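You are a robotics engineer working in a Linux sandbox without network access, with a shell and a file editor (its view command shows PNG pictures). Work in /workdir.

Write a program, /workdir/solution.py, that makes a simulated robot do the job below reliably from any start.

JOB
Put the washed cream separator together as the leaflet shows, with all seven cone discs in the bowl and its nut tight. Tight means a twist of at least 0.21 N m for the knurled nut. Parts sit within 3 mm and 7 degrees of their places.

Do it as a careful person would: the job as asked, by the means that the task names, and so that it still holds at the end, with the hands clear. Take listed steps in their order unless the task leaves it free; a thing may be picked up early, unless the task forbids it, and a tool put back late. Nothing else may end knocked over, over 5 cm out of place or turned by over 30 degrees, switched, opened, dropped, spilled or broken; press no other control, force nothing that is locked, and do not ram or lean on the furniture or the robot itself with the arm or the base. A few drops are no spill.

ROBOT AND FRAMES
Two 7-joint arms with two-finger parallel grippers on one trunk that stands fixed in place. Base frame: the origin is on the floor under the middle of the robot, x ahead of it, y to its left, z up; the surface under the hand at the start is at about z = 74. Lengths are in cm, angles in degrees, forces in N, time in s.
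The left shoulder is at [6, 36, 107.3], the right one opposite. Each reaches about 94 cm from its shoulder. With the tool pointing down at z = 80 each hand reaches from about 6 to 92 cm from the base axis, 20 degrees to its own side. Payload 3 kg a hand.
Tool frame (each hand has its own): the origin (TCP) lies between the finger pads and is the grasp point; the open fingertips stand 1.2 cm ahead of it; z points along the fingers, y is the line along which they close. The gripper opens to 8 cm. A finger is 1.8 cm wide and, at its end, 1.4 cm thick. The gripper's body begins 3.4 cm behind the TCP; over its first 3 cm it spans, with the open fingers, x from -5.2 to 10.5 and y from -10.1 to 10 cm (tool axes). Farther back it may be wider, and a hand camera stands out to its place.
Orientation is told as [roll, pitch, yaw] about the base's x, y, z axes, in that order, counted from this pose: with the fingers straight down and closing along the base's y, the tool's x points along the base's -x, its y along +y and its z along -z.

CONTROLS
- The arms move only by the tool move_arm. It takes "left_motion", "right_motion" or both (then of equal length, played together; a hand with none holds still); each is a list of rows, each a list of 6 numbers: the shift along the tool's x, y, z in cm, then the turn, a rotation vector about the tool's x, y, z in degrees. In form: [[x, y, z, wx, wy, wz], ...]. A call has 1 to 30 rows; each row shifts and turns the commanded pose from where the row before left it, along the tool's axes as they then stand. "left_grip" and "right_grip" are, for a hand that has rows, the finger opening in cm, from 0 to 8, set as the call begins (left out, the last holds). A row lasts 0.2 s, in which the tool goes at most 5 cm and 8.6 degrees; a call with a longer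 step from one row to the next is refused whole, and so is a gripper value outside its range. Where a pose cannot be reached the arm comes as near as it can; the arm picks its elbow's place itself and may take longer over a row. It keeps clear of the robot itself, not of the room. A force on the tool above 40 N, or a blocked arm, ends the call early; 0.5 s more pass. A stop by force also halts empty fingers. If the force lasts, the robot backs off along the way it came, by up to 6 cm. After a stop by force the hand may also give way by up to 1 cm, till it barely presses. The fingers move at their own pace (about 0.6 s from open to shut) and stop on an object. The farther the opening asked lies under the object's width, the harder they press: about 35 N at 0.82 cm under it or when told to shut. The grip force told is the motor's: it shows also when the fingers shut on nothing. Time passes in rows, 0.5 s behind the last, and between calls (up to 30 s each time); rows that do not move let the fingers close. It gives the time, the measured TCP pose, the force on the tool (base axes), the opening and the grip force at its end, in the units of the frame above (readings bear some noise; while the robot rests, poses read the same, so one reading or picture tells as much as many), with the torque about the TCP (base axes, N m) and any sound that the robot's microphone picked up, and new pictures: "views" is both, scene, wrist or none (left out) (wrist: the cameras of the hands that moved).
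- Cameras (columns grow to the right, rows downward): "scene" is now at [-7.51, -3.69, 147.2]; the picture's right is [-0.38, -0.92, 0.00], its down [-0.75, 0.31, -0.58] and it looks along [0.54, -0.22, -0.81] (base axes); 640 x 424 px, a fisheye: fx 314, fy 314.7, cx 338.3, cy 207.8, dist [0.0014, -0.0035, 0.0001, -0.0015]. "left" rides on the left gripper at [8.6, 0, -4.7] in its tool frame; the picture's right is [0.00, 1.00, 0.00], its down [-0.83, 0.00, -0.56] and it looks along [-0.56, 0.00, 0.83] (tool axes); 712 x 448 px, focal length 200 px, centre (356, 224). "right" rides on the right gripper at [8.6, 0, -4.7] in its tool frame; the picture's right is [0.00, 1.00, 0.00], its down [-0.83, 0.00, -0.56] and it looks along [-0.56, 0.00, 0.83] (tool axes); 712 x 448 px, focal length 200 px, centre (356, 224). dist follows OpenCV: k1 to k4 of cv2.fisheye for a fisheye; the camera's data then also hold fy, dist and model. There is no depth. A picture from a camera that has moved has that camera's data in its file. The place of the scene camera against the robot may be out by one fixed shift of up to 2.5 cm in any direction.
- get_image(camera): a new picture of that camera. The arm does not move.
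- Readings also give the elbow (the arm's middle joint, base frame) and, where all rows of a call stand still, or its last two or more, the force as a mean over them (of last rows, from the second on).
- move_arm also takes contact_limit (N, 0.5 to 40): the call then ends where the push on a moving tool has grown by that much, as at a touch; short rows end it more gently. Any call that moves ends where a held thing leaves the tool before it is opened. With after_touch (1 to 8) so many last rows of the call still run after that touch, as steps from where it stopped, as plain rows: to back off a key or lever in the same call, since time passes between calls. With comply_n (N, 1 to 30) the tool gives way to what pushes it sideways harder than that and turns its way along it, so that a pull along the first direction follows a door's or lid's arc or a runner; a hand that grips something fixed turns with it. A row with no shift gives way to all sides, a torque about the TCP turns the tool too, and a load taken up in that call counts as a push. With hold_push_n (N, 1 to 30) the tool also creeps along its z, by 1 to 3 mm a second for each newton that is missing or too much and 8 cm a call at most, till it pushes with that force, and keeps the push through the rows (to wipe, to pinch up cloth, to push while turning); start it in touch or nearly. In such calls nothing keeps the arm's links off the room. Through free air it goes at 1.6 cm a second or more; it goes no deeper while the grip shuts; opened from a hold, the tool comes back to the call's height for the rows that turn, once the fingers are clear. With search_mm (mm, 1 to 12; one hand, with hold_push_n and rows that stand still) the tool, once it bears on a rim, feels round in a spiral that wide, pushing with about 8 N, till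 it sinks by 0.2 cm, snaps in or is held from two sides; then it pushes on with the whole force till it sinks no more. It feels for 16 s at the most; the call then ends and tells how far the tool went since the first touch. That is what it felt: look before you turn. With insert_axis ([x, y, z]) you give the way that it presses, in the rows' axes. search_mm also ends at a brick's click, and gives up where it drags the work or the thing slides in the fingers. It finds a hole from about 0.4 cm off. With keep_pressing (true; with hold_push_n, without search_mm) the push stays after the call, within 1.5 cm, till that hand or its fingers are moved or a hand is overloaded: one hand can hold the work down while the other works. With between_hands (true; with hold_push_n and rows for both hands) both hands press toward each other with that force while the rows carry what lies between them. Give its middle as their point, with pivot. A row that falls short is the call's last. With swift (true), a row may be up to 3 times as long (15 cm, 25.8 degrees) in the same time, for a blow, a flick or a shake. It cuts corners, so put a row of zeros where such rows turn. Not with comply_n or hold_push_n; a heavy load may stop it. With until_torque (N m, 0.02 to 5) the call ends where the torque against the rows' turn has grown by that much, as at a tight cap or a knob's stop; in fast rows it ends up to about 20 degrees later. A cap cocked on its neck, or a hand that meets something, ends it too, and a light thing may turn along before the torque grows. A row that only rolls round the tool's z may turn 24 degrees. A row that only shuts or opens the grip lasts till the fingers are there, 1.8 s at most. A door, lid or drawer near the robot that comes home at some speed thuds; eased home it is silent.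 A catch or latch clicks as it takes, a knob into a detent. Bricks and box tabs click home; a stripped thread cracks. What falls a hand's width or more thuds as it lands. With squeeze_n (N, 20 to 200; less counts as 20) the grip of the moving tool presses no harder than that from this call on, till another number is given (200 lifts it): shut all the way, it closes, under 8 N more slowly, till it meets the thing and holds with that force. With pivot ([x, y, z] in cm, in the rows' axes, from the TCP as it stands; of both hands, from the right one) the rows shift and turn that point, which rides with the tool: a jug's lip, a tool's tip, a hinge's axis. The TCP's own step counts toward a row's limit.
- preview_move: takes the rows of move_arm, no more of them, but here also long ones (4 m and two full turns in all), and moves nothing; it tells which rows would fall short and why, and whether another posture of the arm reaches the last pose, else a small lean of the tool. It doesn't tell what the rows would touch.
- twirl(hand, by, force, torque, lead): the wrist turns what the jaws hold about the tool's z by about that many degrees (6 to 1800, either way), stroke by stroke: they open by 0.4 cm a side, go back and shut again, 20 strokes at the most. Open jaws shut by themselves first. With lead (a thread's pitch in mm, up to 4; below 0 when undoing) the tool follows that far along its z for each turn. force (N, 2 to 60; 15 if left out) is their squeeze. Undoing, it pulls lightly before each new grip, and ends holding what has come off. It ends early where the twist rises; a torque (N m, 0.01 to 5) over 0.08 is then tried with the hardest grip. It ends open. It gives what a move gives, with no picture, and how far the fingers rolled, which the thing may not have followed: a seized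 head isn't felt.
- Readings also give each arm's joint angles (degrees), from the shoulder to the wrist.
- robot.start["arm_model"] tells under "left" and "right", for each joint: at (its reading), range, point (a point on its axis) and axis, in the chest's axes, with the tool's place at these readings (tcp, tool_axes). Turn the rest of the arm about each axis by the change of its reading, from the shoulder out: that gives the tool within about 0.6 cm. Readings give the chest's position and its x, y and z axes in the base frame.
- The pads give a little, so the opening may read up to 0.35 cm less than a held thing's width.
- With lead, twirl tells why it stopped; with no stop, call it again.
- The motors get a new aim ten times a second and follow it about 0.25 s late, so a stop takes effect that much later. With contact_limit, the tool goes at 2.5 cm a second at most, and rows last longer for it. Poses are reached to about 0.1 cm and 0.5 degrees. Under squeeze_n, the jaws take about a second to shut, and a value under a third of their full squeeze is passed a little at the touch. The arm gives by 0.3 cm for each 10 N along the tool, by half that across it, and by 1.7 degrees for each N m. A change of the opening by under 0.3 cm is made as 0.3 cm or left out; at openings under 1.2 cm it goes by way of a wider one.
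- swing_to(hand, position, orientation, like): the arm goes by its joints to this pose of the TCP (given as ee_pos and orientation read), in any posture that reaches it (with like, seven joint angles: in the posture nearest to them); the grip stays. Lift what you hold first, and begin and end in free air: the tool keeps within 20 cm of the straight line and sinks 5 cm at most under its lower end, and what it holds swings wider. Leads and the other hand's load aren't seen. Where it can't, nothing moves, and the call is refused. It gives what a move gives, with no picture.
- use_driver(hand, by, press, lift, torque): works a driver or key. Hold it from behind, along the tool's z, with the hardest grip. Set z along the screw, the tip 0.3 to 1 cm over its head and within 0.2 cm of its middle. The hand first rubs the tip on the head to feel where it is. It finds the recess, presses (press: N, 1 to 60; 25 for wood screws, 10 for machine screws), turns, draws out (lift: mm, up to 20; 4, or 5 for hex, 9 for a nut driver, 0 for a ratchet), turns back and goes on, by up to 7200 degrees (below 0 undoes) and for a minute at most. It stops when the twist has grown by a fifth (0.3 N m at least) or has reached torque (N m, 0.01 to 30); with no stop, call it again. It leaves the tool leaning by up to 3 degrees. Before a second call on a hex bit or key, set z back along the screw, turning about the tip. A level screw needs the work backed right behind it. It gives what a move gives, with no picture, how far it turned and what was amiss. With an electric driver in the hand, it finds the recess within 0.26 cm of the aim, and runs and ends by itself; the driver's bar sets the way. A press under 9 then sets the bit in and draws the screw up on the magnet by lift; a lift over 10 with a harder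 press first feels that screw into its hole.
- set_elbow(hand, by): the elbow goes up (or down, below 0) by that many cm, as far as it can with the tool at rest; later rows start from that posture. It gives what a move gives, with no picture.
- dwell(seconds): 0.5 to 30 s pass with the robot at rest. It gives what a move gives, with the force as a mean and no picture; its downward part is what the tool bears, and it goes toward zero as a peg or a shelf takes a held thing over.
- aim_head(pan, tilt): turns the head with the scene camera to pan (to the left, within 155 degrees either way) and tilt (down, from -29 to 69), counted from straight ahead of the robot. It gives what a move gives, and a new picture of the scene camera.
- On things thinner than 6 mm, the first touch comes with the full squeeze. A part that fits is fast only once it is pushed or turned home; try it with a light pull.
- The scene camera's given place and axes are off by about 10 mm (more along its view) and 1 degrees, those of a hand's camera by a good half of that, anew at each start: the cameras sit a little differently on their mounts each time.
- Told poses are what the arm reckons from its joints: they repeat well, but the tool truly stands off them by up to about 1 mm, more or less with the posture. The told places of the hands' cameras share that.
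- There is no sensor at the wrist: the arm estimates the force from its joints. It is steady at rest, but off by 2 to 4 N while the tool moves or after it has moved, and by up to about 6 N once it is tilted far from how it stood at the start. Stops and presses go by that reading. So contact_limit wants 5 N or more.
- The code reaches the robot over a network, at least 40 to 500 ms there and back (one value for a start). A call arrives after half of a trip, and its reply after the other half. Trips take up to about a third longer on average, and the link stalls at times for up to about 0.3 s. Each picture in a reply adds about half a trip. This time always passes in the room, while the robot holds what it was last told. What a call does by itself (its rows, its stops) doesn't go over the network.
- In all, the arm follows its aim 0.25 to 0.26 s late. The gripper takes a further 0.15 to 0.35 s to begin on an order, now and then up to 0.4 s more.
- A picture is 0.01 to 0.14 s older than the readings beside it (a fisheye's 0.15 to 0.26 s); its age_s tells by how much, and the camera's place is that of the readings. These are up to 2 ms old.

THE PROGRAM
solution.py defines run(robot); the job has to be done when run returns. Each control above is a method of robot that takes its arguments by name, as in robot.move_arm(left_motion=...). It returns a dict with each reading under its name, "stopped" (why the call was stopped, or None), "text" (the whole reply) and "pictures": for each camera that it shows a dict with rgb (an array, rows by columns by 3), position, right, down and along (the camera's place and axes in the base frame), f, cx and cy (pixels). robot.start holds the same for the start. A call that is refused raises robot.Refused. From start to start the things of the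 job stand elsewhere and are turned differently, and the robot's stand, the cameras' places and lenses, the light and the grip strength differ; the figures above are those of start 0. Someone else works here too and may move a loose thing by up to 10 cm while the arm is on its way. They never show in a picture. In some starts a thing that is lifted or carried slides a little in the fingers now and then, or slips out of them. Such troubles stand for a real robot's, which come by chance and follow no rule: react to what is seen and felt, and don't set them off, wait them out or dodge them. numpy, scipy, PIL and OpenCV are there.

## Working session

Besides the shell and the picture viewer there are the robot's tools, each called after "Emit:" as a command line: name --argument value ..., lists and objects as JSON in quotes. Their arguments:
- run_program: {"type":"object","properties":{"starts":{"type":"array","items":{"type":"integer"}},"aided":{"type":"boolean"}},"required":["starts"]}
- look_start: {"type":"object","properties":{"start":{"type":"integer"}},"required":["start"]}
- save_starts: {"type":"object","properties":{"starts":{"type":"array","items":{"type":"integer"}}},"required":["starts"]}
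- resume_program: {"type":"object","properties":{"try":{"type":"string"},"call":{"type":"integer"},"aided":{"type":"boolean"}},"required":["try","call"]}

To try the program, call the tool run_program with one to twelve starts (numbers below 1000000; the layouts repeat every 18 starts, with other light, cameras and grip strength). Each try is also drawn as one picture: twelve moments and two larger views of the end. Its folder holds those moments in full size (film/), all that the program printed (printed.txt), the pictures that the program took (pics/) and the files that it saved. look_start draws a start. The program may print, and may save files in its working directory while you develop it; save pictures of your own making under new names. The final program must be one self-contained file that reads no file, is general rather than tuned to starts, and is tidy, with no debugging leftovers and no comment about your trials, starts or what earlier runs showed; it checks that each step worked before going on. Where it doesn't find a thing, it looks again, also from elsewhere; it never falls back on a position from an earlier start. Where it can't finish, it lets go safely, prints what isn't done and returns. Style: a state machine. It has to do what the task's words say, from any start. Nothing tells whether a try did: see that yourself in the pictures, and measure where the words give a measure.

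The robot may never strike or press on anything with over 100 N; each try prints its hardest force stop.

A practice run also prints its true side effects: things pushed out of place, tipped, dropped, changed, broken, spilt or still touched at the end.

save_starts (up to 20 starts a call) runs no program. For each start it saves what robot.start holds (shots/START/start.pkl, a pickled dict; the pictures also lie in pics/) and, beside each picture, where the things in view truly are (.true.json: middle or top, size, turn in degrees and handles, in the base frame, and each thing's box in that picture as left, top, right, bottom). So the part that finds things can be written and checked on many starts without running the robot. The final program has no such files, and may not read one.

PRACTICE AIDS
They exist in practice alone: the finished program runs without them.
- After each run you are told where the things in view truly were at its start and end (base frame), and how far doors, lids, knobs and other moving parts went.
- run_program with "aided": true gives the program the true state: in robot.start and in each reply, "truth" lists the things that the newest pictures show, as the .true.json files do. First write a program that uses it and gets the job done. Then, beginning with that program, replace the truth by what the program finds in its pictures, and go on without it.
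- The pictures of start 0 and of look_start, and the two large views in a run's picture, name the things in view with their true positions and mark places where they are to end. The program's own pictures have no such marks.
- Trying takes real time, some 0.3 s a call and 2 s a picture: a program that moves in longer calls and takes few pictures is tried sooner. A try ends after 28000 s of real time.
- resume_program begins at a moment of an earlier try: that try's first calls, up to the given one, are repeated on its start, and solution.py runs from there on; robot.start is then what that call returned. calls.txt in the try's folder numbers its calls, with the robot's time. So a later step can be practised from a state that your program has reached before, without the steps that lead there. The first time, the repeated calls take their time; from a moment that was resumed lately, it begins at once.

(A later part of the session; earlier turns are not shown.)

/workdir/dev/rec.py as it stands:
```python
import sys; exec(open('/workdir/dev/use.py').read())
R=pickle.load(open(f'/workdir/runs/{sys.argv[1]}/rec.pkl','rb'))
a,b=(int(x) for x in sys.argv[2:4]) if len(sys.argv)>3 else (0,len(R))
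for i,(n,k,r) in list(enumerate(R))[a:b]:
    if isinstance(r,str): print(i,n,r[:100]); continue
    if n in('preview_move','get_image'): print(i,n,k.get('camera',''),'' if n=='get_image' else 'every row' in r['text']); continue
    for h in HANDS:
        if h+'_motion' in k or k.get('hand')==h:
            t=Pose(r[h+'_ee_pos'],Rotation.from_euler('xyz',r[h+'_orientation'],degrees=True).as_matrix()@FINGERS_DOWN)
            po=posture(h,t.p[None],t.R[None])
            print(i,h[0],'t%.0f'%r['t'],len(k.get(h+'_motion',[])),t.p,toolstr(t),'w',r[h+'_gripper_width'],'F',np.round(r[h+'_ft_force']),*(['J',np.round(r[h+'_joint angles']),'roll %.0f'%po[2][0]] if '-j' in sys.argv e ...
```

```bash
cd /workdir
sed -i "s/        elif not l.startswith('survey'): out(l)/        elif not l.startswith(('survey',' preview')): out(l)/; s/if touches>1+(kind in('base','stopper')): out(l)/if 5>touches>2: out(l)/" dev/odd.py
for n in 2 6 14 10; do echo == $n; python3 dev/rec.py 019_start$n | grep -B1 "'lead'" | cut -c1-75; grep twirl runs/019_start$n/log.txt | sed 's/.*{/{/' | tr '\n' ' '; echo; done
```

```text
== 2
221 r t402 5 [66.07 -1.96 89.99] 30/0 w 4.25 F [-0. -0.  2.] {'contact_limi
222 r t466 0 [65.99 -2.01 89.6 ] -91/0 w 4.21 F [1. 1. 2.] {'hand': 'right'
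223 r t470 16 [65.92 -1.97 89.57] 31/0 w 4.21 F [ 0. -1. -0.] {'contact_lim
224 r t534 0 [66.03 -2.08 89.24] -90/1 w 4.13 F [-0.  0.  2.] {'hand': 'rig
225 r t538 16 [66.03 -2.08 89.34] 31/0 w 4.13 F [-1. -0.  2.] {'contact_lim
226 r t608 0 [66.03 -2.04 89.25] -89/0 w 4.25 F [1. 1. 2.] {'hand': 'right'
227 r t612 15 [66.09 -2.12 89.36] 31/0 w 4.25 F [-1.  0.  1.] {'contact_lim
228 r t684 0 [65.98 -2.09 89.2 ] -89/0 w 4.25 F [ 0. -1.  2.] {'hand': 'rig
229 r t688 15 [66.05 -2.04 89.32] 30/0 w 4.25 F [-0.  2.  2.] {'contact_lim
230 r t750 0 [65.98 -2.11 89.22] -90/1 w 4.13 F [-1. -0.  3.] {'hand': 'rig
231 r t754 16 [66.01 -1.97 89.34] 31/0 w 4.13 F [-1. -0.  1.] {'contact_lim
232 r t816 0 [66.01 -2.02 89.22] -89/0 w 4.13 F [0. 0. 2.] {'hand': 'right'
{'fingers rolled': 1020.0, 'strokes': 7} {'fingers rolled': 1020.0, 'strokes': 7} {'fingers rolled': 1020.0, 'strokes': 7} {'fingers rolled': 1020.0, 'strokes': 7} {'fingers rolled': 840.0, 'strokes': 6} {'fingers rolled': 840.0, 'strokes': 6} 
== 6
215 l t374 5 [70.99  3.03 90.01] -30/0 w 4.22 F [-2.  1.  3.] {'contact_lim
216 l t438 0 [70.94  2.96 89.54] 120/1 w 4.23 F [ 0. -0.  2.] {'hand': 'lef
217 l t440 19 [70.93  2.98 89.57] 94/1 w 4.23 F [0. 1. 1.] {'contact_limit'
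218 l t503 0 [70.89  2.96 89.24] 114/1 w 4.25 F [0. 1. 1.] {'hand': 'left',
219 l t505 19 [70.55  2.86 88.86] 99/1 w 4.25 F [2. 0. 2.] {'contact_limit'
220 l t568 0 [70.72  2.9  89.08] 119/1 w 5.1 F [-1.  1.  2.] {'hand': 'left
221 l t569 19 [70.8   2.98 89.06] 93/1 w 5.1 F [1. 2. 2.] {'contact_limit':
222 l t632 0 [70.94  3.04 89.06] 113/1 w 5.1 F [1. 1. 0.] {'hand': 'left', 
223 l t633 18 [70.89  3.04 89.03] 94/0 w 5.1 F [0. 1. 1.] {'contact_limit':
224 l t696 0 [70.81  3.03 88.93] 114/1 w 5.1 F [2. 0. 0.] {'hand': 'left', 
225 l t698 19 [70.91  3.06 88.99] 94/1 w 5.1 F [0. 1. 3.] {'contact_limit':
226 l t761 0 [70.96  2.95 89.01] 113/1 w 5.1 F [1. 0. 2.] {'hand': 'left', 
{'fingers rolled': 1110.0, 'strokes': 7} {'fingers rolled': 880.0, 'strokes': 6} {'fingers rolled': 880.0, 'strokes': 6} {'fingers rolled': 880.0, 'strokes': 6} {'fingers rolled': 880.0, 'strokes': 6} {'fingers rolled': 880.0, 'strokes': 6} 
== 14
217 l t387 5 [ 55.94 -12.02  89.98] -45/0 w 4.21 F [ 1. -2.  3.] {'contact_
218 l t454 0 [ 56.02 -12.02  89.64] 94/0 w 4.24 F [ 2. -2.  4.] {'hand': 'l
219 l t456 18 [ 54.87 -12.71  89.45] 76/1 w 4.24 F [-3. -2.  2.] {'contact_
220 l t519 0 [ 55.95 -12.07  89.25] 96/1 w 4.35 F [ 1. -1.  1.] {'hand': 'l
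221 l t521 18 [ 55.96 -12.02  89.29] 73/1 w 4.35 F [-1.  1.  2.] {'contact_
222 l t566 0 [ 55.96 -12.03  89.32] -125/1 w 4.21 F [ 0. -1.  3.] {'hand': 
{'fingers rolled': 1120.0, 'strokes': 7} {'fingers rolled': 880.0, 'strokes': 6} {'fingers rolled': 235.0, 'strokes': 5} 
== 10
241 l t407 5 [50.98 -6.97 89.97] -45/0 w 4.15 F [ 2.  0. -1.] {'contact_lim
242 l t473 0 [51.08 -6.9  89.95] 94/0 w 4.22 F [ 0. -1. -2.] {'hand': 'left
243 l t474 18 [51.03 -6.94 89.91] 66/0 w 4.22 F [ 1. -0. -1.] {'contact_lim
244 l t537 0 [51.03 -6.92 89.74] 86/0 w 4.22 F [ 2.  1. -2.] {'hand': 'left
245 l t538 17 [51.09 -6.88 89.71] 67/0 w 4.22 F [ 1. -1. -2.] {'contact_lim
246 l t574 0 [51.07 -6.89 89.71] -114/0 w 4.22 F [-2. -0. -2.] {'hand': 'le
{'fingers rolled': 1120.0, 'strokes': 7} {'fingers rolled': 880.0, 'strokes': 6} {'fingers rolled': 222.0, 'strokes': 4} 
```

```bash
cd /workdir && wc -l src/*.py && cat src/g_job.py
```

```text
  116 src/a_geometry.py
  162 src/b_shapes.py
  314 src/c_vision.py
  238 src/d_scene.py
  209 src/e_plan.py
  143 src/f_arms.py
  355 src/g_job.py
 1537 total
# ---------------------------------------------------------------------------- the job

NAMES = {"base": "bowl base", "ring": "rubber ring", "disc": "cone disc", "neck": "necked disc",
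         "hood": "bowl hood", "nut": "knurled nut", "milk": "milk spout", "cream": "cream spout",
         "chamber": "float chamber", "float": "float", "vat": "milk vat", "stopper": "stopper"}
# How far above its seat a part begins to go onto what carries it.
ENTRY = {"base": 1.5, "milk": 0.7, "cream": 0.7, "chamber": 0.7, "float": 0.4, "vat": 0.7,
         "stopper": 1.55}
NUT_THREAD, NUT_LEAD_MM, NUT_TORQUE = 0.85, 1.5, 0.3
SEEN = 0.3
MOST_ATTEMPTS = 8


class GiveUp(Exception):
    """The job can't go on."""


class Job:
    """The state machine: each state is a method that returns the next one."""

    def __init__(self, robot):
        self.scene = Scene()
        self.arms = Arms(robot, self.scene)
        self.step = self.attempts = 0
        self.part = self.plan = self.hold = None
        self.holding = False
        self.set_aside = []

    @property
    def hand(self):
        return self.plan.hand

    @property
    def tool(self):
        return self.arms.tool(self.hand)

    def run(self):
        state = self.survey
        while state:
            try:
                state = state()
            except (GiveUp, self.arms.robot.Refused) as reason:
                return self.give_up(reason)

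    def survey(self):
        """Look over the table, calibrate the cameras by the drive and find everything."""
        arms, scene = self.arms, self.scene
        views = [arms.view(hand, arms.reading) for hand in HANDS]
        for tour in TOURS:
            views += arms.look_over_table(*tour)
            if not scene.drive and scene.find_drive(views):
                views += self.look_round_drive(views)
            if scene.drive and scene.find_parts(views):
                for _ in range(2):
                    scene.calibrate(views)
                scene.find_furniture(views)
                return self.choose
        raise GiveUp("not found: " + ", ".join(NAMES[kind] for kind in scene.missing()))

    def look_round_drive(self, views):
        """Views of the drive from all sides, which tell how the cameras sit on the hands."""
        arms, scene, close = self.arms, self.scene, []
        for hand in HANDS:
            arms.park(OTHER[hand])
            for yaw in np.array([50, -30, -110, -190]) * SIDE[hand]:
                close += arms.look_at(hand, scene.drive.pose(5 * UP), [23], yaw + span(30, 15))
        for own in by_camera(views + close):
            scene.drive = Thing("drive", find_mount(own, scene.drive))
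            adjust(own, [scene.drive], (4, 3, 2), offsets=[own[0].mount, scene.drive.offset])
        scene.calibrate(views + close)
        return close

    def choose(self):
        """Choose the part to move next, and how."""
        if self.step == len(STEPS):
            return self.finish
        self.attempts += 1
        if self.attempts > MOST_ATTEMPTS:
            raise GiveUp(f"the {NAMES[STEPS[self.step][0]]} would not go into its place")
        for self.part, self.plan in self.options():
            if self.reachable(self.plan):
                return self.approach
        raise GiveUp(f"no way to take the {NAMES[STEPS[self.step][0]]}")

    def options(self):
        """Parts with their plans: first those that the growing stack would shut in."""
        scene = self.scene
        for step in range(self.step + 1, len(STEPS)):
            for part in self.loose_parts(step):
                beside = length(part.pose.p - scene.drive.pose.p) < 24
                if beside and part.kind not in (*RACK_HEIGHT, *self.set_aside):
                    self.set_aside.append(part.kind)
                    later = transfers(scene.at_step(step, part), part, scene.seat(step))
                    if least_cost(later) > AWKWARD:
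                        yield from ((part, plan) for plan in detours(scene, part, step)[:6])
        direct = sorted(((part, plan) for part in self.loose_parts(self.step)
                         for plan in transfers(scene, part, scene.seat(self.step))),
                        key=lambda option: option[1].cost
                        - 2 * bool(self.plan and option[1].hand == self.hand))
        yield from (option for option in direct[:8] if option[1].cost < 1.5 * AWKWARD)
        for part in self.loose_parts(self.step):
            yield from ((part, plan) for plan in detours(scene, part, self.step)[:8])
        yield from direct

    def loose_parts(self, step):
        return [part for part in self.scene.loose if part.kind == STEPS[step][0]]

    def reachable(self, plan):
        arms, hand = self.arms, plan.hand
        arms.park(OTHER[hand])
        path = arms.route(hand, arms.tool(hand), plan.pick.shifted(8 * UP)) + [plan.pick] * 2
        path += arms.route(hand, plan.pick, plan.place, self.part)
        return arms.reaches(hand, path)

    def approach(self):
        """Go over the part and measure where it lies now."""
        arms, scene, plan = self.arms, self.scene, self.plan
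        if not arms.travel(self.hand, plan.pick.shifted(8 * UP), grip=plan.grip.before):
            return self.choose
        views = [arms.view(self.hand)]
        if self.part.kind == "base":
            arms.go(self.hand, plan.pick.shifted(4 * UP) @ Pose([0, 1.5, 0]), contact_limit=7)
            views.append(arms.view(self.hand))
        found = refit(views, self.part, 0.9, scene.others(self.part))
        if found.score < SEEN:
            return self.find
        self.replace_part(found)
        return self.grasp

    def replace_part(self, part):
        self.scene.loose[self.scene.loose.index(self.part)] = part
        self.part = part

    def grasp(self):
        """Go down round the part and grip it."""
        arms, hand, grip = self.arms, self.hand, self.plan.grip
        pick = self.part.pose @ self.plan.hold
        pick = pick.shifted(max(0, TABLE + 0.1 - lowest_tip(pick, grip.before)) * UP)
        arms.feel(hand, pick.shifted(3 * UP))
        short = arms.feel(hand, pick)
        if short > 0.25:
            short = arms.feel(hand, pick)
        if short < 0.45:
            squeeze = 25 if self.part.kind in ("disc", "neck") else 200
            arms.fingers(hand, 2.6 if grip.style == "inside" else 0, squeeze_n=squeeze)
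            self.hold = self.part.pose.inverse() @ self.tool
            self.holding = self.feels_part()
            if self.holding:
                return self.carry
            arms.fingers(hand, grip.before)
        arms.rise(hand, 8)
        return self.choose

    def feels_part(self):
        grip = self.plan.grip
        return abs(self.arms.opening(self.hand) - grip.width) < min(0.35, grip.width * 0.6)

    def goal(self):
        """Where the part in hand has to end, turned as it hangs now unless it is a spout."""
        goal = self.plan.goal
        casings = [thing for thing in self.scene.stack if thing.shape.radius > 5]
        if casings and self.scene.on_stack(goal):
            goal = Pose(casings[-1].pose.at_height(goal.p[2]).p, goal.R)
        if self.part.kind in SPOUT_YAW:
            return goal
        return Pose(goal.p, spin((self.plan.place @ self.hold.inverse()).yaw))

    def foot(self):
        return (self.tool @ self.hold.inverse()).p[2]

    def carry(self):
        """Bring the part over its place and measure how it sits in the fingers."""
        goal = self.goal()
        top = goal.p[2] + 1
        if self.scene.on_stack(goal):
            top = max([TABLE + 7.5] + [t.pose.p[2] + t.shape.height for t in self.scene.stack])
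        self.arms.travel(self.hand, goal.at_height(top + 1.5) @ self.hold, self.part)
        return self.lower if self.measure_hold() else self.lost

    def measure_hold(self):
        """Measure the part in the fingers, against the stack; tells whether it is there."""
        if not self.feels_part():
            return False
        arms, scene, tool = self.arms, self.scene, self.tool
        self.replace_part(Thing(self.part.kind, tool @ self.hold.inverse()))
        views = [arms.view(self.hand)]
        if scene.on_stack(self.plan.goal):
            for view in views:
                scene.register(view)
        held = refit_held(views, self.part, tool, scene.others(self.part))
        if held.score > SEEN / 2:
            self.hold = held.pose.inverse() @ tool
            self.replace_part(held)
        return True

    def lower(self):
        """Lower the part into its place, by touch; measure again where it won't go in."""
        arms, hand, kind = self.arms, self.hand, self.part.kind
        if not self.scene.on_stack(self.plan.goal):
            arms.feel(hand, self.goal().shifted(-0.4 * UP) @ self.hold, step=0.3)
            return self.release
        for _ in range(4):
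            done = self.set_on() if kind in ENTRY else self.thread_on()
            if done and self.feels_part():
                return self.release
            arms.rise(hand, 1.5)
            if not self.measure_hold():
                return self.lost
        raise GiveUp("it would not go on")

    def thread_on(self):
        """Lower a part of the bowl over the post, as far as the hand can follow it."""
        arms, hand, kind = self.arms, self.hand, self.part.kind
        arms.go(hand, self.goal().at_height(POST_TOP + 0.6) @ self.hold, step=1)
        seat = self.goal().shifted(NUT_THREAD * (kind == "nut") * UP)
        end = release_pose(kind, seat.shifted(-0.5 * UP), self.hold)
        arms.feel(hand, end @ self.hold, step=0.2 if kind == "nut" else 0.5)
        return self.foot() < max(seat.p[2], end.p[2]) + (0.2 if kind == "nut" else 0.3)

    def set_on(self):
        """Lower a part to just over its seat, measure it once more and press it home."""
        arms, hand = self.arms, self.hand
        entry = self.plan.goal.p[2] + ENTRY[self.part.kind]
        if self.foot() > entry + 2.5:
            arms.go(hand, self.goal().at_height(self.foot()) @ self.hold, step=1)
            arms.feel(hand, self.goal().at_height(entry + 1.2) @ self.hold)
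            if not self.measure_hold():
                return False
        arms.feel(hand, self.goal().at_height(entry + 0.4) @ self.hold)
        arms.feel(hand, self.goal().shifted(-0.4 * UP) @ self.hold, 6, step=0.2)
        if self.part.kind == "stopper":
            return self.foot() < entry + 0.25 and self.push_stopper()
        if not self.is_home() and self.part.kind == "base":
            self.turn_onto_spindle()
        elif not self.is_home():
            arms.feel(hand, self.goal().shifted(-0.4 * UP) @ self.hold, 10, step=0.2)
        return self.is_home()

    def is_home(self):
        return self.foot() < self.plan.goal.p[2] + 0.3

    def push_stopper(self):
        """The stopper is a push fit."""
        self.arms.feel(self.hand, self.goal().shifted(-1.3 * UP) @ self.hold, 32, step=0.12)
        return (self.is_home() and self.measure_hold() and self.part.pose.tilt < 6
                and length((self.part.pose.p - self.goal().p)[:2]) < 0.5)

    def turn_onto_spindle(self):
        """Turn the bowl base under a light push until its square socket drops on."""
        arms, hand = self.arms, self.hand
        for change in [6] * 8 + [-6] * 16:
            tool = self.tool
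            axis = Pose((tool @ self.hold.inverse()).p)
            path = [axis @ Pose(R=spin(change * share)) @ axis.inverse() @ tool
                    for share in (1 / 3, 2 / 3, 1, 1)]
            arms.follow(hand, path, hold_push_n=6, insert_axis=(-tool.R[2]).tolist())
            if self.foot() < self.plan.goal.p[2] + 0.8:
                arms.feel(hand, self.tool.shifted(-1.2 * UP), 9, step=0.2)
                return

    def release(self):
        """Open the fingers and lift the hand clear."""
        self.replace_part(Thing(self.part.kind, self.goal()))
        self.arms.fingers(self.hand, self.plan.grip.after)
        if self.plan.grip.style == "inside":
            self.arms.fingers(self.hand, 3.2 if self.scene.on_stack(self.plan.goal) else 1.3)
        self.holding = False
        self.arms.rise(self.hand, 6)
        if self.scene.on_stack(self.plan.goal):
            return self.check
        self.attempts -= self.part.kind != STEPS[self.step][0]
        return self.choose

    def check(self):
        """See whether the part sits in its place; look again from elsewhere if in doubt."""
        arms, scene, kind = self.arms, self.scene, self.part.kind
        if kind == "nut":
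            self.replace_part(Thing(kind, self.part.pose.shifted(NUT_THREAD * UP)))
        seat, views = self.part.pose, [arms.view(self.hand)]
        for yaw in (None, 20, -100):
            if yaw is not None:
                yaws = yaw * SIDE[self.hand] + span(30, 15)
                views += arms.look_at(self.hand, self.part.middle, [19, 23], yaws)
            scene.register(views[-1])
            found = refit_seated(views, self.part, scene.others(self.part))
            if found.score > SEEN and abs(found.pose.p[2] - seat.p[2]) < 0.3 and found.pose.tilt < 4:
                break
        else:
            if found.score > SEEN:
                self.replace_part(found)
                return self.choose
            return self.find
        scene.loose.remove(self.part)
        if found.shape.radius > 5:
            seat = Pose(found.pose.at_height(seat.p[2]).p, seat.R)
        scene.stack.append(Thing(kind, seat))
        if kind == "nut":
            return self.tighten
        self.step, self.attempts = self.step + 1, 0
        return self.choose

    def tighten(self):
        """Screw the nut down until the wrist feels the torque."""
        arms, nut = self.arms, self.scene.stack[-1]
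        for self.plan in transfers(self.scene, nut, nut.pose, [0]):
            break
        hand = self.hand
        arms.park(OTHER[hand])
        arms.travel(hand, self.plan.pick.shifted(3 * UP), grip=self.plan.grip.before)
        arms.go(hand, self.plan.pick.shifted(2 * UP))
        for call in range(6):
            arms.feel(hand, self.plan.pick.shifted(-min(NUT_THREAD, 0.2 + 0.4 * call) * UP))
            arms.reading = arms.robot.twirl(hand=hand, by=1800, force=20, torque=NUT_TORQUE,
                                            lead=NUT_LEAD_MM)
            if arms.reading["stopped"]:
                break
        arms.rise(hand, 6)
        self.scene.stack[-1] = Thing("nut", self.scene.seat(self.step))
        self.step, self.attempts = self.step + 1, 0
        return self.choose

    def lost(self):
        self.holding = False
        self.replace_part(Thing(self.part.kind, Pose(self.tool.at_height(TABLE).p)))
        self.arms.rise(self.hand, 4, grip=8)
        return self.find

    def find(self):
        arms, scene, hand, kind = self.arms, self.scene, self.hand, self.part.kind
        spot = self.part.pose.at_height(TABLE).p
        views = [arms.view(hand)]
        for yaw in (30, -60):
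            views += arms.look_at(hand, spot, [30, 36], yaw * SIDE[hand] + span(30, 15))
        scene.loose.remove(self.part)
        rests = [(kind, height) for height in {0, BOARD, RACK_HEIGHT.get(kind, 0)}]
        scene.take_matches(views, rests)
        if scene.missing():
            views += arms.look_over_table(*TOURS[0])
            scene.take_matches(views, rests)
        if scene.missing():
            raise GiveUp("not there")
        return self.choose

    def finish(self):
        for hand in (self.hand, OTHER[self.hand]):
            self.arms.park(hand)
        print("The separator is put together and its nut is tight.")

    def give_up(self, reason):
        left = ", ".join(NAMES[kind] for kind, _ in STEPS[self.step:])
        print(f"Stopped: {reason}. Not done: {left}.")


def run(robot):
    Job(robot).run()
```

```bash
cd /workdir && cat src/a_geometry.py src/b_shapes.py
```

```text
"""Put the cream separator together with two arms and their hand cameras.

The parts are bodies of revolution.  They are found by matching their outlines with the
edges and colours in the hand cameras' pictures, and the same fit calibrates the cameras.
A state machine takes each part through looking, gripping, measuring it in the fingers,
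seating it by touch and checking it by sight.  Lengths are in cm, angles in degrees.
"""
import copy
import itertools
from collections import namedtuple

import cv2
import numpy as np
from scipy.spatial.transform import Rotation

cv2.setNumThreads(1)

# ---------------------------------------------------------------------------- geometry

TABLE = 74.0
UP = np.array([0.0, 0.0, 1.0])
FINGERS_DOWN = np.diag([-1.0, 1.0, -1.0])
HANDS = ("left", "right")
SIDE = {"left": 1.0, "right": -1.0}
OTHER = {"left": "right", "right": "left"}


def turn(vector):
    """Rotation matrix of a rotation vector."""
    return Rotation.from_rotvec(np.array(vector, float), degrees=True).as_matrix()


def turn_vector(matrix):
    """Rotation vector of a rotation matrix."""
    return Rotation.from_matrix(matrix).as_rotvec(degrees=True)


def spin(yaw):
    """Rotation matrix (or matrices) about z."""
    return turn(np.multiply.outer(yaw, UP))


def heading(yaw):
    """Level unit vector (or vectors) of a yaw angle."""
    angle = np.radians(yaw)
    return np.stack([np.cos(angle), np.sin(angle), 0 * angle], -1)


def bearing(vector):
    """Yaw angle of a vector (or vectors)."""
    return np.degrees(np.arctan2(vector[..., 1], vector[..., 0]))


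def wrap(angle, period=360.0):
    return (angle + period / 2) % period - period / 2


def length(vector):
    return np.linalg.norm(vector, axis=-1)


def unit(vector):
    return vector / np.maximum(length(vector), 1e-9)[..., None]


def lean(axis):
    """Rotation vector of the shortest turn from straight up to a unit axis."""
    across = np.cross(UP, axis) + [1e-8, 0, 0]
    return unit(across) * np.degrees(np.arctan2(length(across), axis[..., 2]))[..., None]


def lattice(*axes):
    """All combinations of the values along each axis, one to a row."""
    return np.stack(np.meshgrid(*axes, indexing="ij"), -1).reshape(-1, len(axes)).astype(float)


def span(half, step):
    """Evenly spaced values on both sides of zero."""
    count = int(round(half / step))
    return np.arange(-count, count + 1) * step


class Pose:
    """A rigid motion; a @ b chains two of them, and pose(points) moves points."""

    def __init__(self, p=(0, 0, 0), R=np.eye(3)):
        self.p = np.array(p, float)
        self.R = np.array(R, float)

    def __matmul__(self, other):
        return Pose(self(other.p), self.R @ other.R)

    def __call__(self, points):
        return np.asarray(points) @ self.R.T + self.p

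    def local(self, points):
        return (np.asarray(points) - self.p) @ self.R

    def inverse(self):
        return Pose(-self.p @ self.R, self.R.T)

    def shifted(self, shift):
        return Pose(self.p + shift, self.R)

    def at_height(self, z):
        return Pose([self.p[0], self.p[1], z], self.R)

    @property
    def tilt(self):
        return float(length(lean(self.R[:, 2])))

    @property
    def yaw(self):
        return float(bearing(turn(-lean(self.R[:, 2])) @ self.R[:, 0]))


# ---------------------------------------------------------------------------- the parts

RIM = True
ALL_ROUND = (0, 0, 0)


class Shape:
    """A body of revolution, given by its closed (r, z) outline, with extra straight edges.

    Corners marked RIM show as circles in a picture.  A straight edge is given by its ends
    and the side from which it can be seen.  The origin is the middle of the foot.
    """

    GAP = 0.3

    def __init__(self, colour, outline, lines=()):
        self.colour = colour
        self.outline = np.array([corner[:2] for corner in outline], float)
        self.radius, self.height = self.outline.max(0)
        self.sides = list(zip(self.outline, np.roll(self.outline, -1, 0)))
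        edges = [self.circle(*corner[:2], self.GAP) for corner in outline if len(corner) > 2]
        facing = [ALL_ROUND] * len(edges) + [line[2] for line in lines]
        edges += [self.line(*np.array(line[:2], float), self.GAP) for line in lines]
        self.edges = np.vstack(edges)
        self.facing = np.repeat(facing, [len(edge) for edge in edges], 0)
        self.skin = np.vstack([self.band(a, b) for a, b in self.sides
                               if a[0] + b[0] > 0 and length(b - a) > 0.45])

    def band(self, a, b):
        """Points round the middle of one side of the outline, with their normals."""
        points, tangents = np.hsplit(self.circle(*(a + b) / 2, self.radius / 4), 2)
        dr, dz = unit(b - a)
        return np.hstack([points, dz * np.cross(tangents, UP) - dr * UP])

    @staticmethod
    def circle(r, z, gap):
        yaws = np.linspace(0, 360, int(np.clip(2 * np.pi * r / gap, 16, 90)), endpoint=False)
        return np.hstack([r * heading(yaws) + z * UP, heading(yaws + 90)])

    @staticmethod
    def line(a, b, gap):
        count = max(1, int(length(b - a) / gap))
        share = (np.arange(count)[:, None] + 0.5) / count
        return np.hstack([a + share * (b - a), np.tile(unit(b - a), (count, 1))])

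    def hides(self, points, eye):
        """Which of the points this body hides from the eye (all in its own frame)."""
        ray = unit(eye - points)
        start = self.outline
        dr, dz = (np.roll(start, -1, 0) - start).T
        dz = np.where(abs(dz) < 1e-3, 1e-3, dz)
        r0 = start[:, 0] + dr / dz * (points[:, 2:] - start[:, 1])
        growth = dr / dz * ray[:, 2:]
        a = (ray[:, :2] ** 2).sum(1, keepdims=True) - growth ** 2
        a = np.where(abs(a) < 1e-12, 1e-12, a)
        b = (points[:, :2] * ray[:, :2]).sum(1, keepdims=True) - r0 * growth
        c = (points[:, :2] ** 2).sum(1, keepdims=True) - r0 ** 2
        square = b * b - a * c
        root = np.sqrt(np.maximum(square, 0))
        hidden = np.zeros(len(points), bool)
        for distance in ((-b - root) / a, (-b + root) / a):
            share = (points[:, 2:] + distance * ray[:, 2:] - start[:, 1]) / dz
            hidden |= ((square > 0) & (distance > 0.12) & (share >= 0) & (share <= 1)).any(1)
        return hidden

    def visible_skin(self, eye):
        """Points of the surface that face the eye squarely enough to show their colour."""
        points, normals = np.hsplit(self.skin, 2)
        points = points[(unit(eye - points) * normals).sum(1) > 0.4]
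        return points[~self.hides(points, eye)]

    def visible_edges(self, eye):
        """Points and tangents of the rims, edges and silhouettes that the eye sees."""
        edges = [self.edges[((eye - self.edges[:, :3]) * self.facing).sum(1) >= 0]]
        distance, yaw = max(length(eye[:2]), 1e-6), bearing(eye)
        for (r0, z0), (r1, z1) in self.sides:
            if z1 - z0 < 0.35 or r0 + r1 == 0:
                continue
            cosine = (r0 + (r1 - r0) / (z1 - z0) * (eye[2] - z0)) / distance
            if abs(cosine) < 0.9:
                for way in heading(yaw + np.degrees(np.arccos(cosine)) * np.array([-1, 1])):
                    edges.append(self.line((r0 + 0.003) * way + z0 * UP,
                                           (r1 + 0.003) * way + z1 * UP,
                                           self.GAP * length(eye) / distance))
        edges = np.vstack(edges)
        edges = edges[~self.hides(edges[:, :3], eye)]
        return edges[:, :3], edges[:, 3:]


class Sheet(Shape):
    """The leaflet, which leans back from the middle of its lower edge."""

    def __init__(self):
        left, right, rise = np.array([[0, 21.05, 0.47], [0, -21.05, 0.47], [15, 0, 26]])
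        ends = [(left, right), (left, left + rise), (right, right + rise),
                (left + rise, right + rise)]
        super().__init__("pale", [(0, 0), (0.5, 0), (0, 0.1)], [(a, b, ALL_ROUND) for a, b in ends])
        self.skin = lattice([1], span(19, 1), [2.2], [-0.87], [0], [0.5])


def plate(x, y, top):
    """Edges of a rectangular plate."""
    corners = np.array([(x, y, 0), (-x, y, 0), (-x, -y, 0), (x, -y, 0)])
    sides = list(zip(corners, np.roll(corners, 1, 0)))
    return ([(a + top * UP, b + top * UP, ALL_ROUND) for a, b in sides]
            + [(a, b, unit(a + b) - 0.3 * UP) for a, b in sides])


def channel(top):
    """Edges of a spout's channel, which slopes away along x."""
    end, low = top - 0.52, top - 1.83
    lines = [((5, y, top), (10.37, y, end), ALL_ROUND) for y in (-0.9, -0.63, 0.63, 0.9)]
    for y in (-0.9, 0.9):
        lines += [((5, y, top - 1.3), (10.37, y, low), (0, y, -0.15)),
                  ((10.37, y, end), (10.37, y, low), (0, y, -0.15))]
    return lines + [((10.37, -0.9, low), (10.37, 0.9, low), (1, 0, 0)),
                    ((10.37, -0.6, low + 0.3), (10.37, 0.6, low + 0.3), (1, 0, 0))]


SKIRT = [(5.1, 0.8), (5.1, 0), (5.39, 0, RIM), (5.39, 0.98, RIM), (5, 0.98)]
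SHAPES = {
    "leaflet": Sheet(),
    "drive": Shape("pale", [(0, 0.6), (5.71, 0.6), (4.79, 4.38), (4.88, 4.9), (5, 4.9),
                            (5, 6.5, RIM), (4.49, 6.6, RIM), (4.49, 5.65, RIM), (0.92, 5.7),
                            (0.91, 6, RIM), (0, 6)], plate(6.2, 6.6, 0.6)),
    "base": Shape("pale", [(0, 0), (1.2, 0), (1.2, 0.7), (3.25, 0.71, RIM), (3.28, 1.38, RIM),
                           (2.43, 1.38), (2.43, 1.68, RIM), (1.18, 3.34, RIM), (0.8, 3.34),
                           (0.8, 8.9), (0.6, 9.2, RIM), (0, 9.2)]),
    "ring": Shape("orange", [(3, 0), (3, 0.5, RIM), (2.5, 0.5, RIM), (2.5, 0)]),
    "disc": Shape("pale", [(2.5, 0), (2.7, 0.22, RIM), (1.23, 1.72, RIM), (0.86, 1.7, RIM)]),
    "neck": Shape("yellow", [(2.5, 0), (2.7, 0.2, RIM), (1.24, 1.71, RIM), (1.24, 2.61, RIM),
                             (0.86, 2.6, RIM), (0.86, 1.7)]),
    "hood": Shape("pale", [(3.19, 0, RIM), (3.19, 3.41, RIM), (1.69, 4.91, RIM),
                           (1.69, 6.11, RIM), (0.87, 6.11, RIM), (0.87, 5.6), (2.9, 3.3),
                           (2.9, 0, RIM)]),
    "nut": Shape("yellow", [(1.36, 0, RIM), (1.36, 1.2, RIM), (0.83, 1.2, RIM), (0.83, 0)]),
    "milk": Shape("blue", SKIRT + [(5, 5.6, RIM), (4.69, 5.69, RIM), (4.69, 1), (3.8, 1),
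                                   (3.75, 3.24), (3.66, 3.24, RIM), (3.66, 0.8)], channel(3.75)),
    "cream": Shape("yellow", SKIRT + [(4.97, 4.39, RIM), (4.69, 4.41, RIM), (4.69, 1), (3.7, 1),
                                      (2.6, 3.16), (2.42, 3.16, RIM), (3.6, 0.8)], channel(3.1)),
    "chamber": Shape("pale", SKIRT + [(4.98, 3.33, RIM), (4.69, 3.43, RIM), (4.69, 1.01, RIM),
                                      (0.57, 1.05, RIM), (0.57, 0.7)]),
    "float": Shape("red", [(0, 0), (2.44, 0.14, RIM), (2.5, 1.41, RIM), (0, 1.6)]),
    "vat": Shape("pale", [(5.1, 0.8), (5.1, 0), (5.42, 0, RIM), (5.22, 0.91, RIM),
                          (6.92, 3.55, RIM), (6.9, 6.19, RIM), (6.61, 6.21, RIM), (6.6, 3.7),
                          (4.89, 1.06, RIM), (1, 1.1), (1, 2.26, RIM), (0.6, 2.27, RIM),
                          (0.6, 0.7)]),
    "stopper": Shape("black", [(0, 0), (0.52, 0), (0.58, 0.9), (0.83, 1.7, RIM), (0.42, 2),
                               (0.42, 5.75), (0.85, 5.8, RIM), (0.85, 7.45, RIM), (0, 7.6)]),
}

# The leaflet's steps, each with the height of the part's foot over the table when it is home.
STEPS = ([("base", 6.0), ("ring", 7.4)] + [("disc", 8.05 + 0.4 * i) for i in range(7)]
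         + [("neck", 10.85), ("hood", 7.9), ("nut", 14.0), ("milk", 5.9), ("cream", 10.9),
            ("chamber", 14.6), ("float", 15.7), ("vat", 17.3), ("stopper", 18.2)])
SPOUT_YAW = {"milk": 135.0, "cream": -135.0}
RACK_HEIGHT = {"ring": 1.9, "disc": 2.1, "neck": 2.1, "stopper": 1.1}
BOARD = 1.0
WALL_TOP = 300.0
POST_TOP = TABLE + 15.2
```

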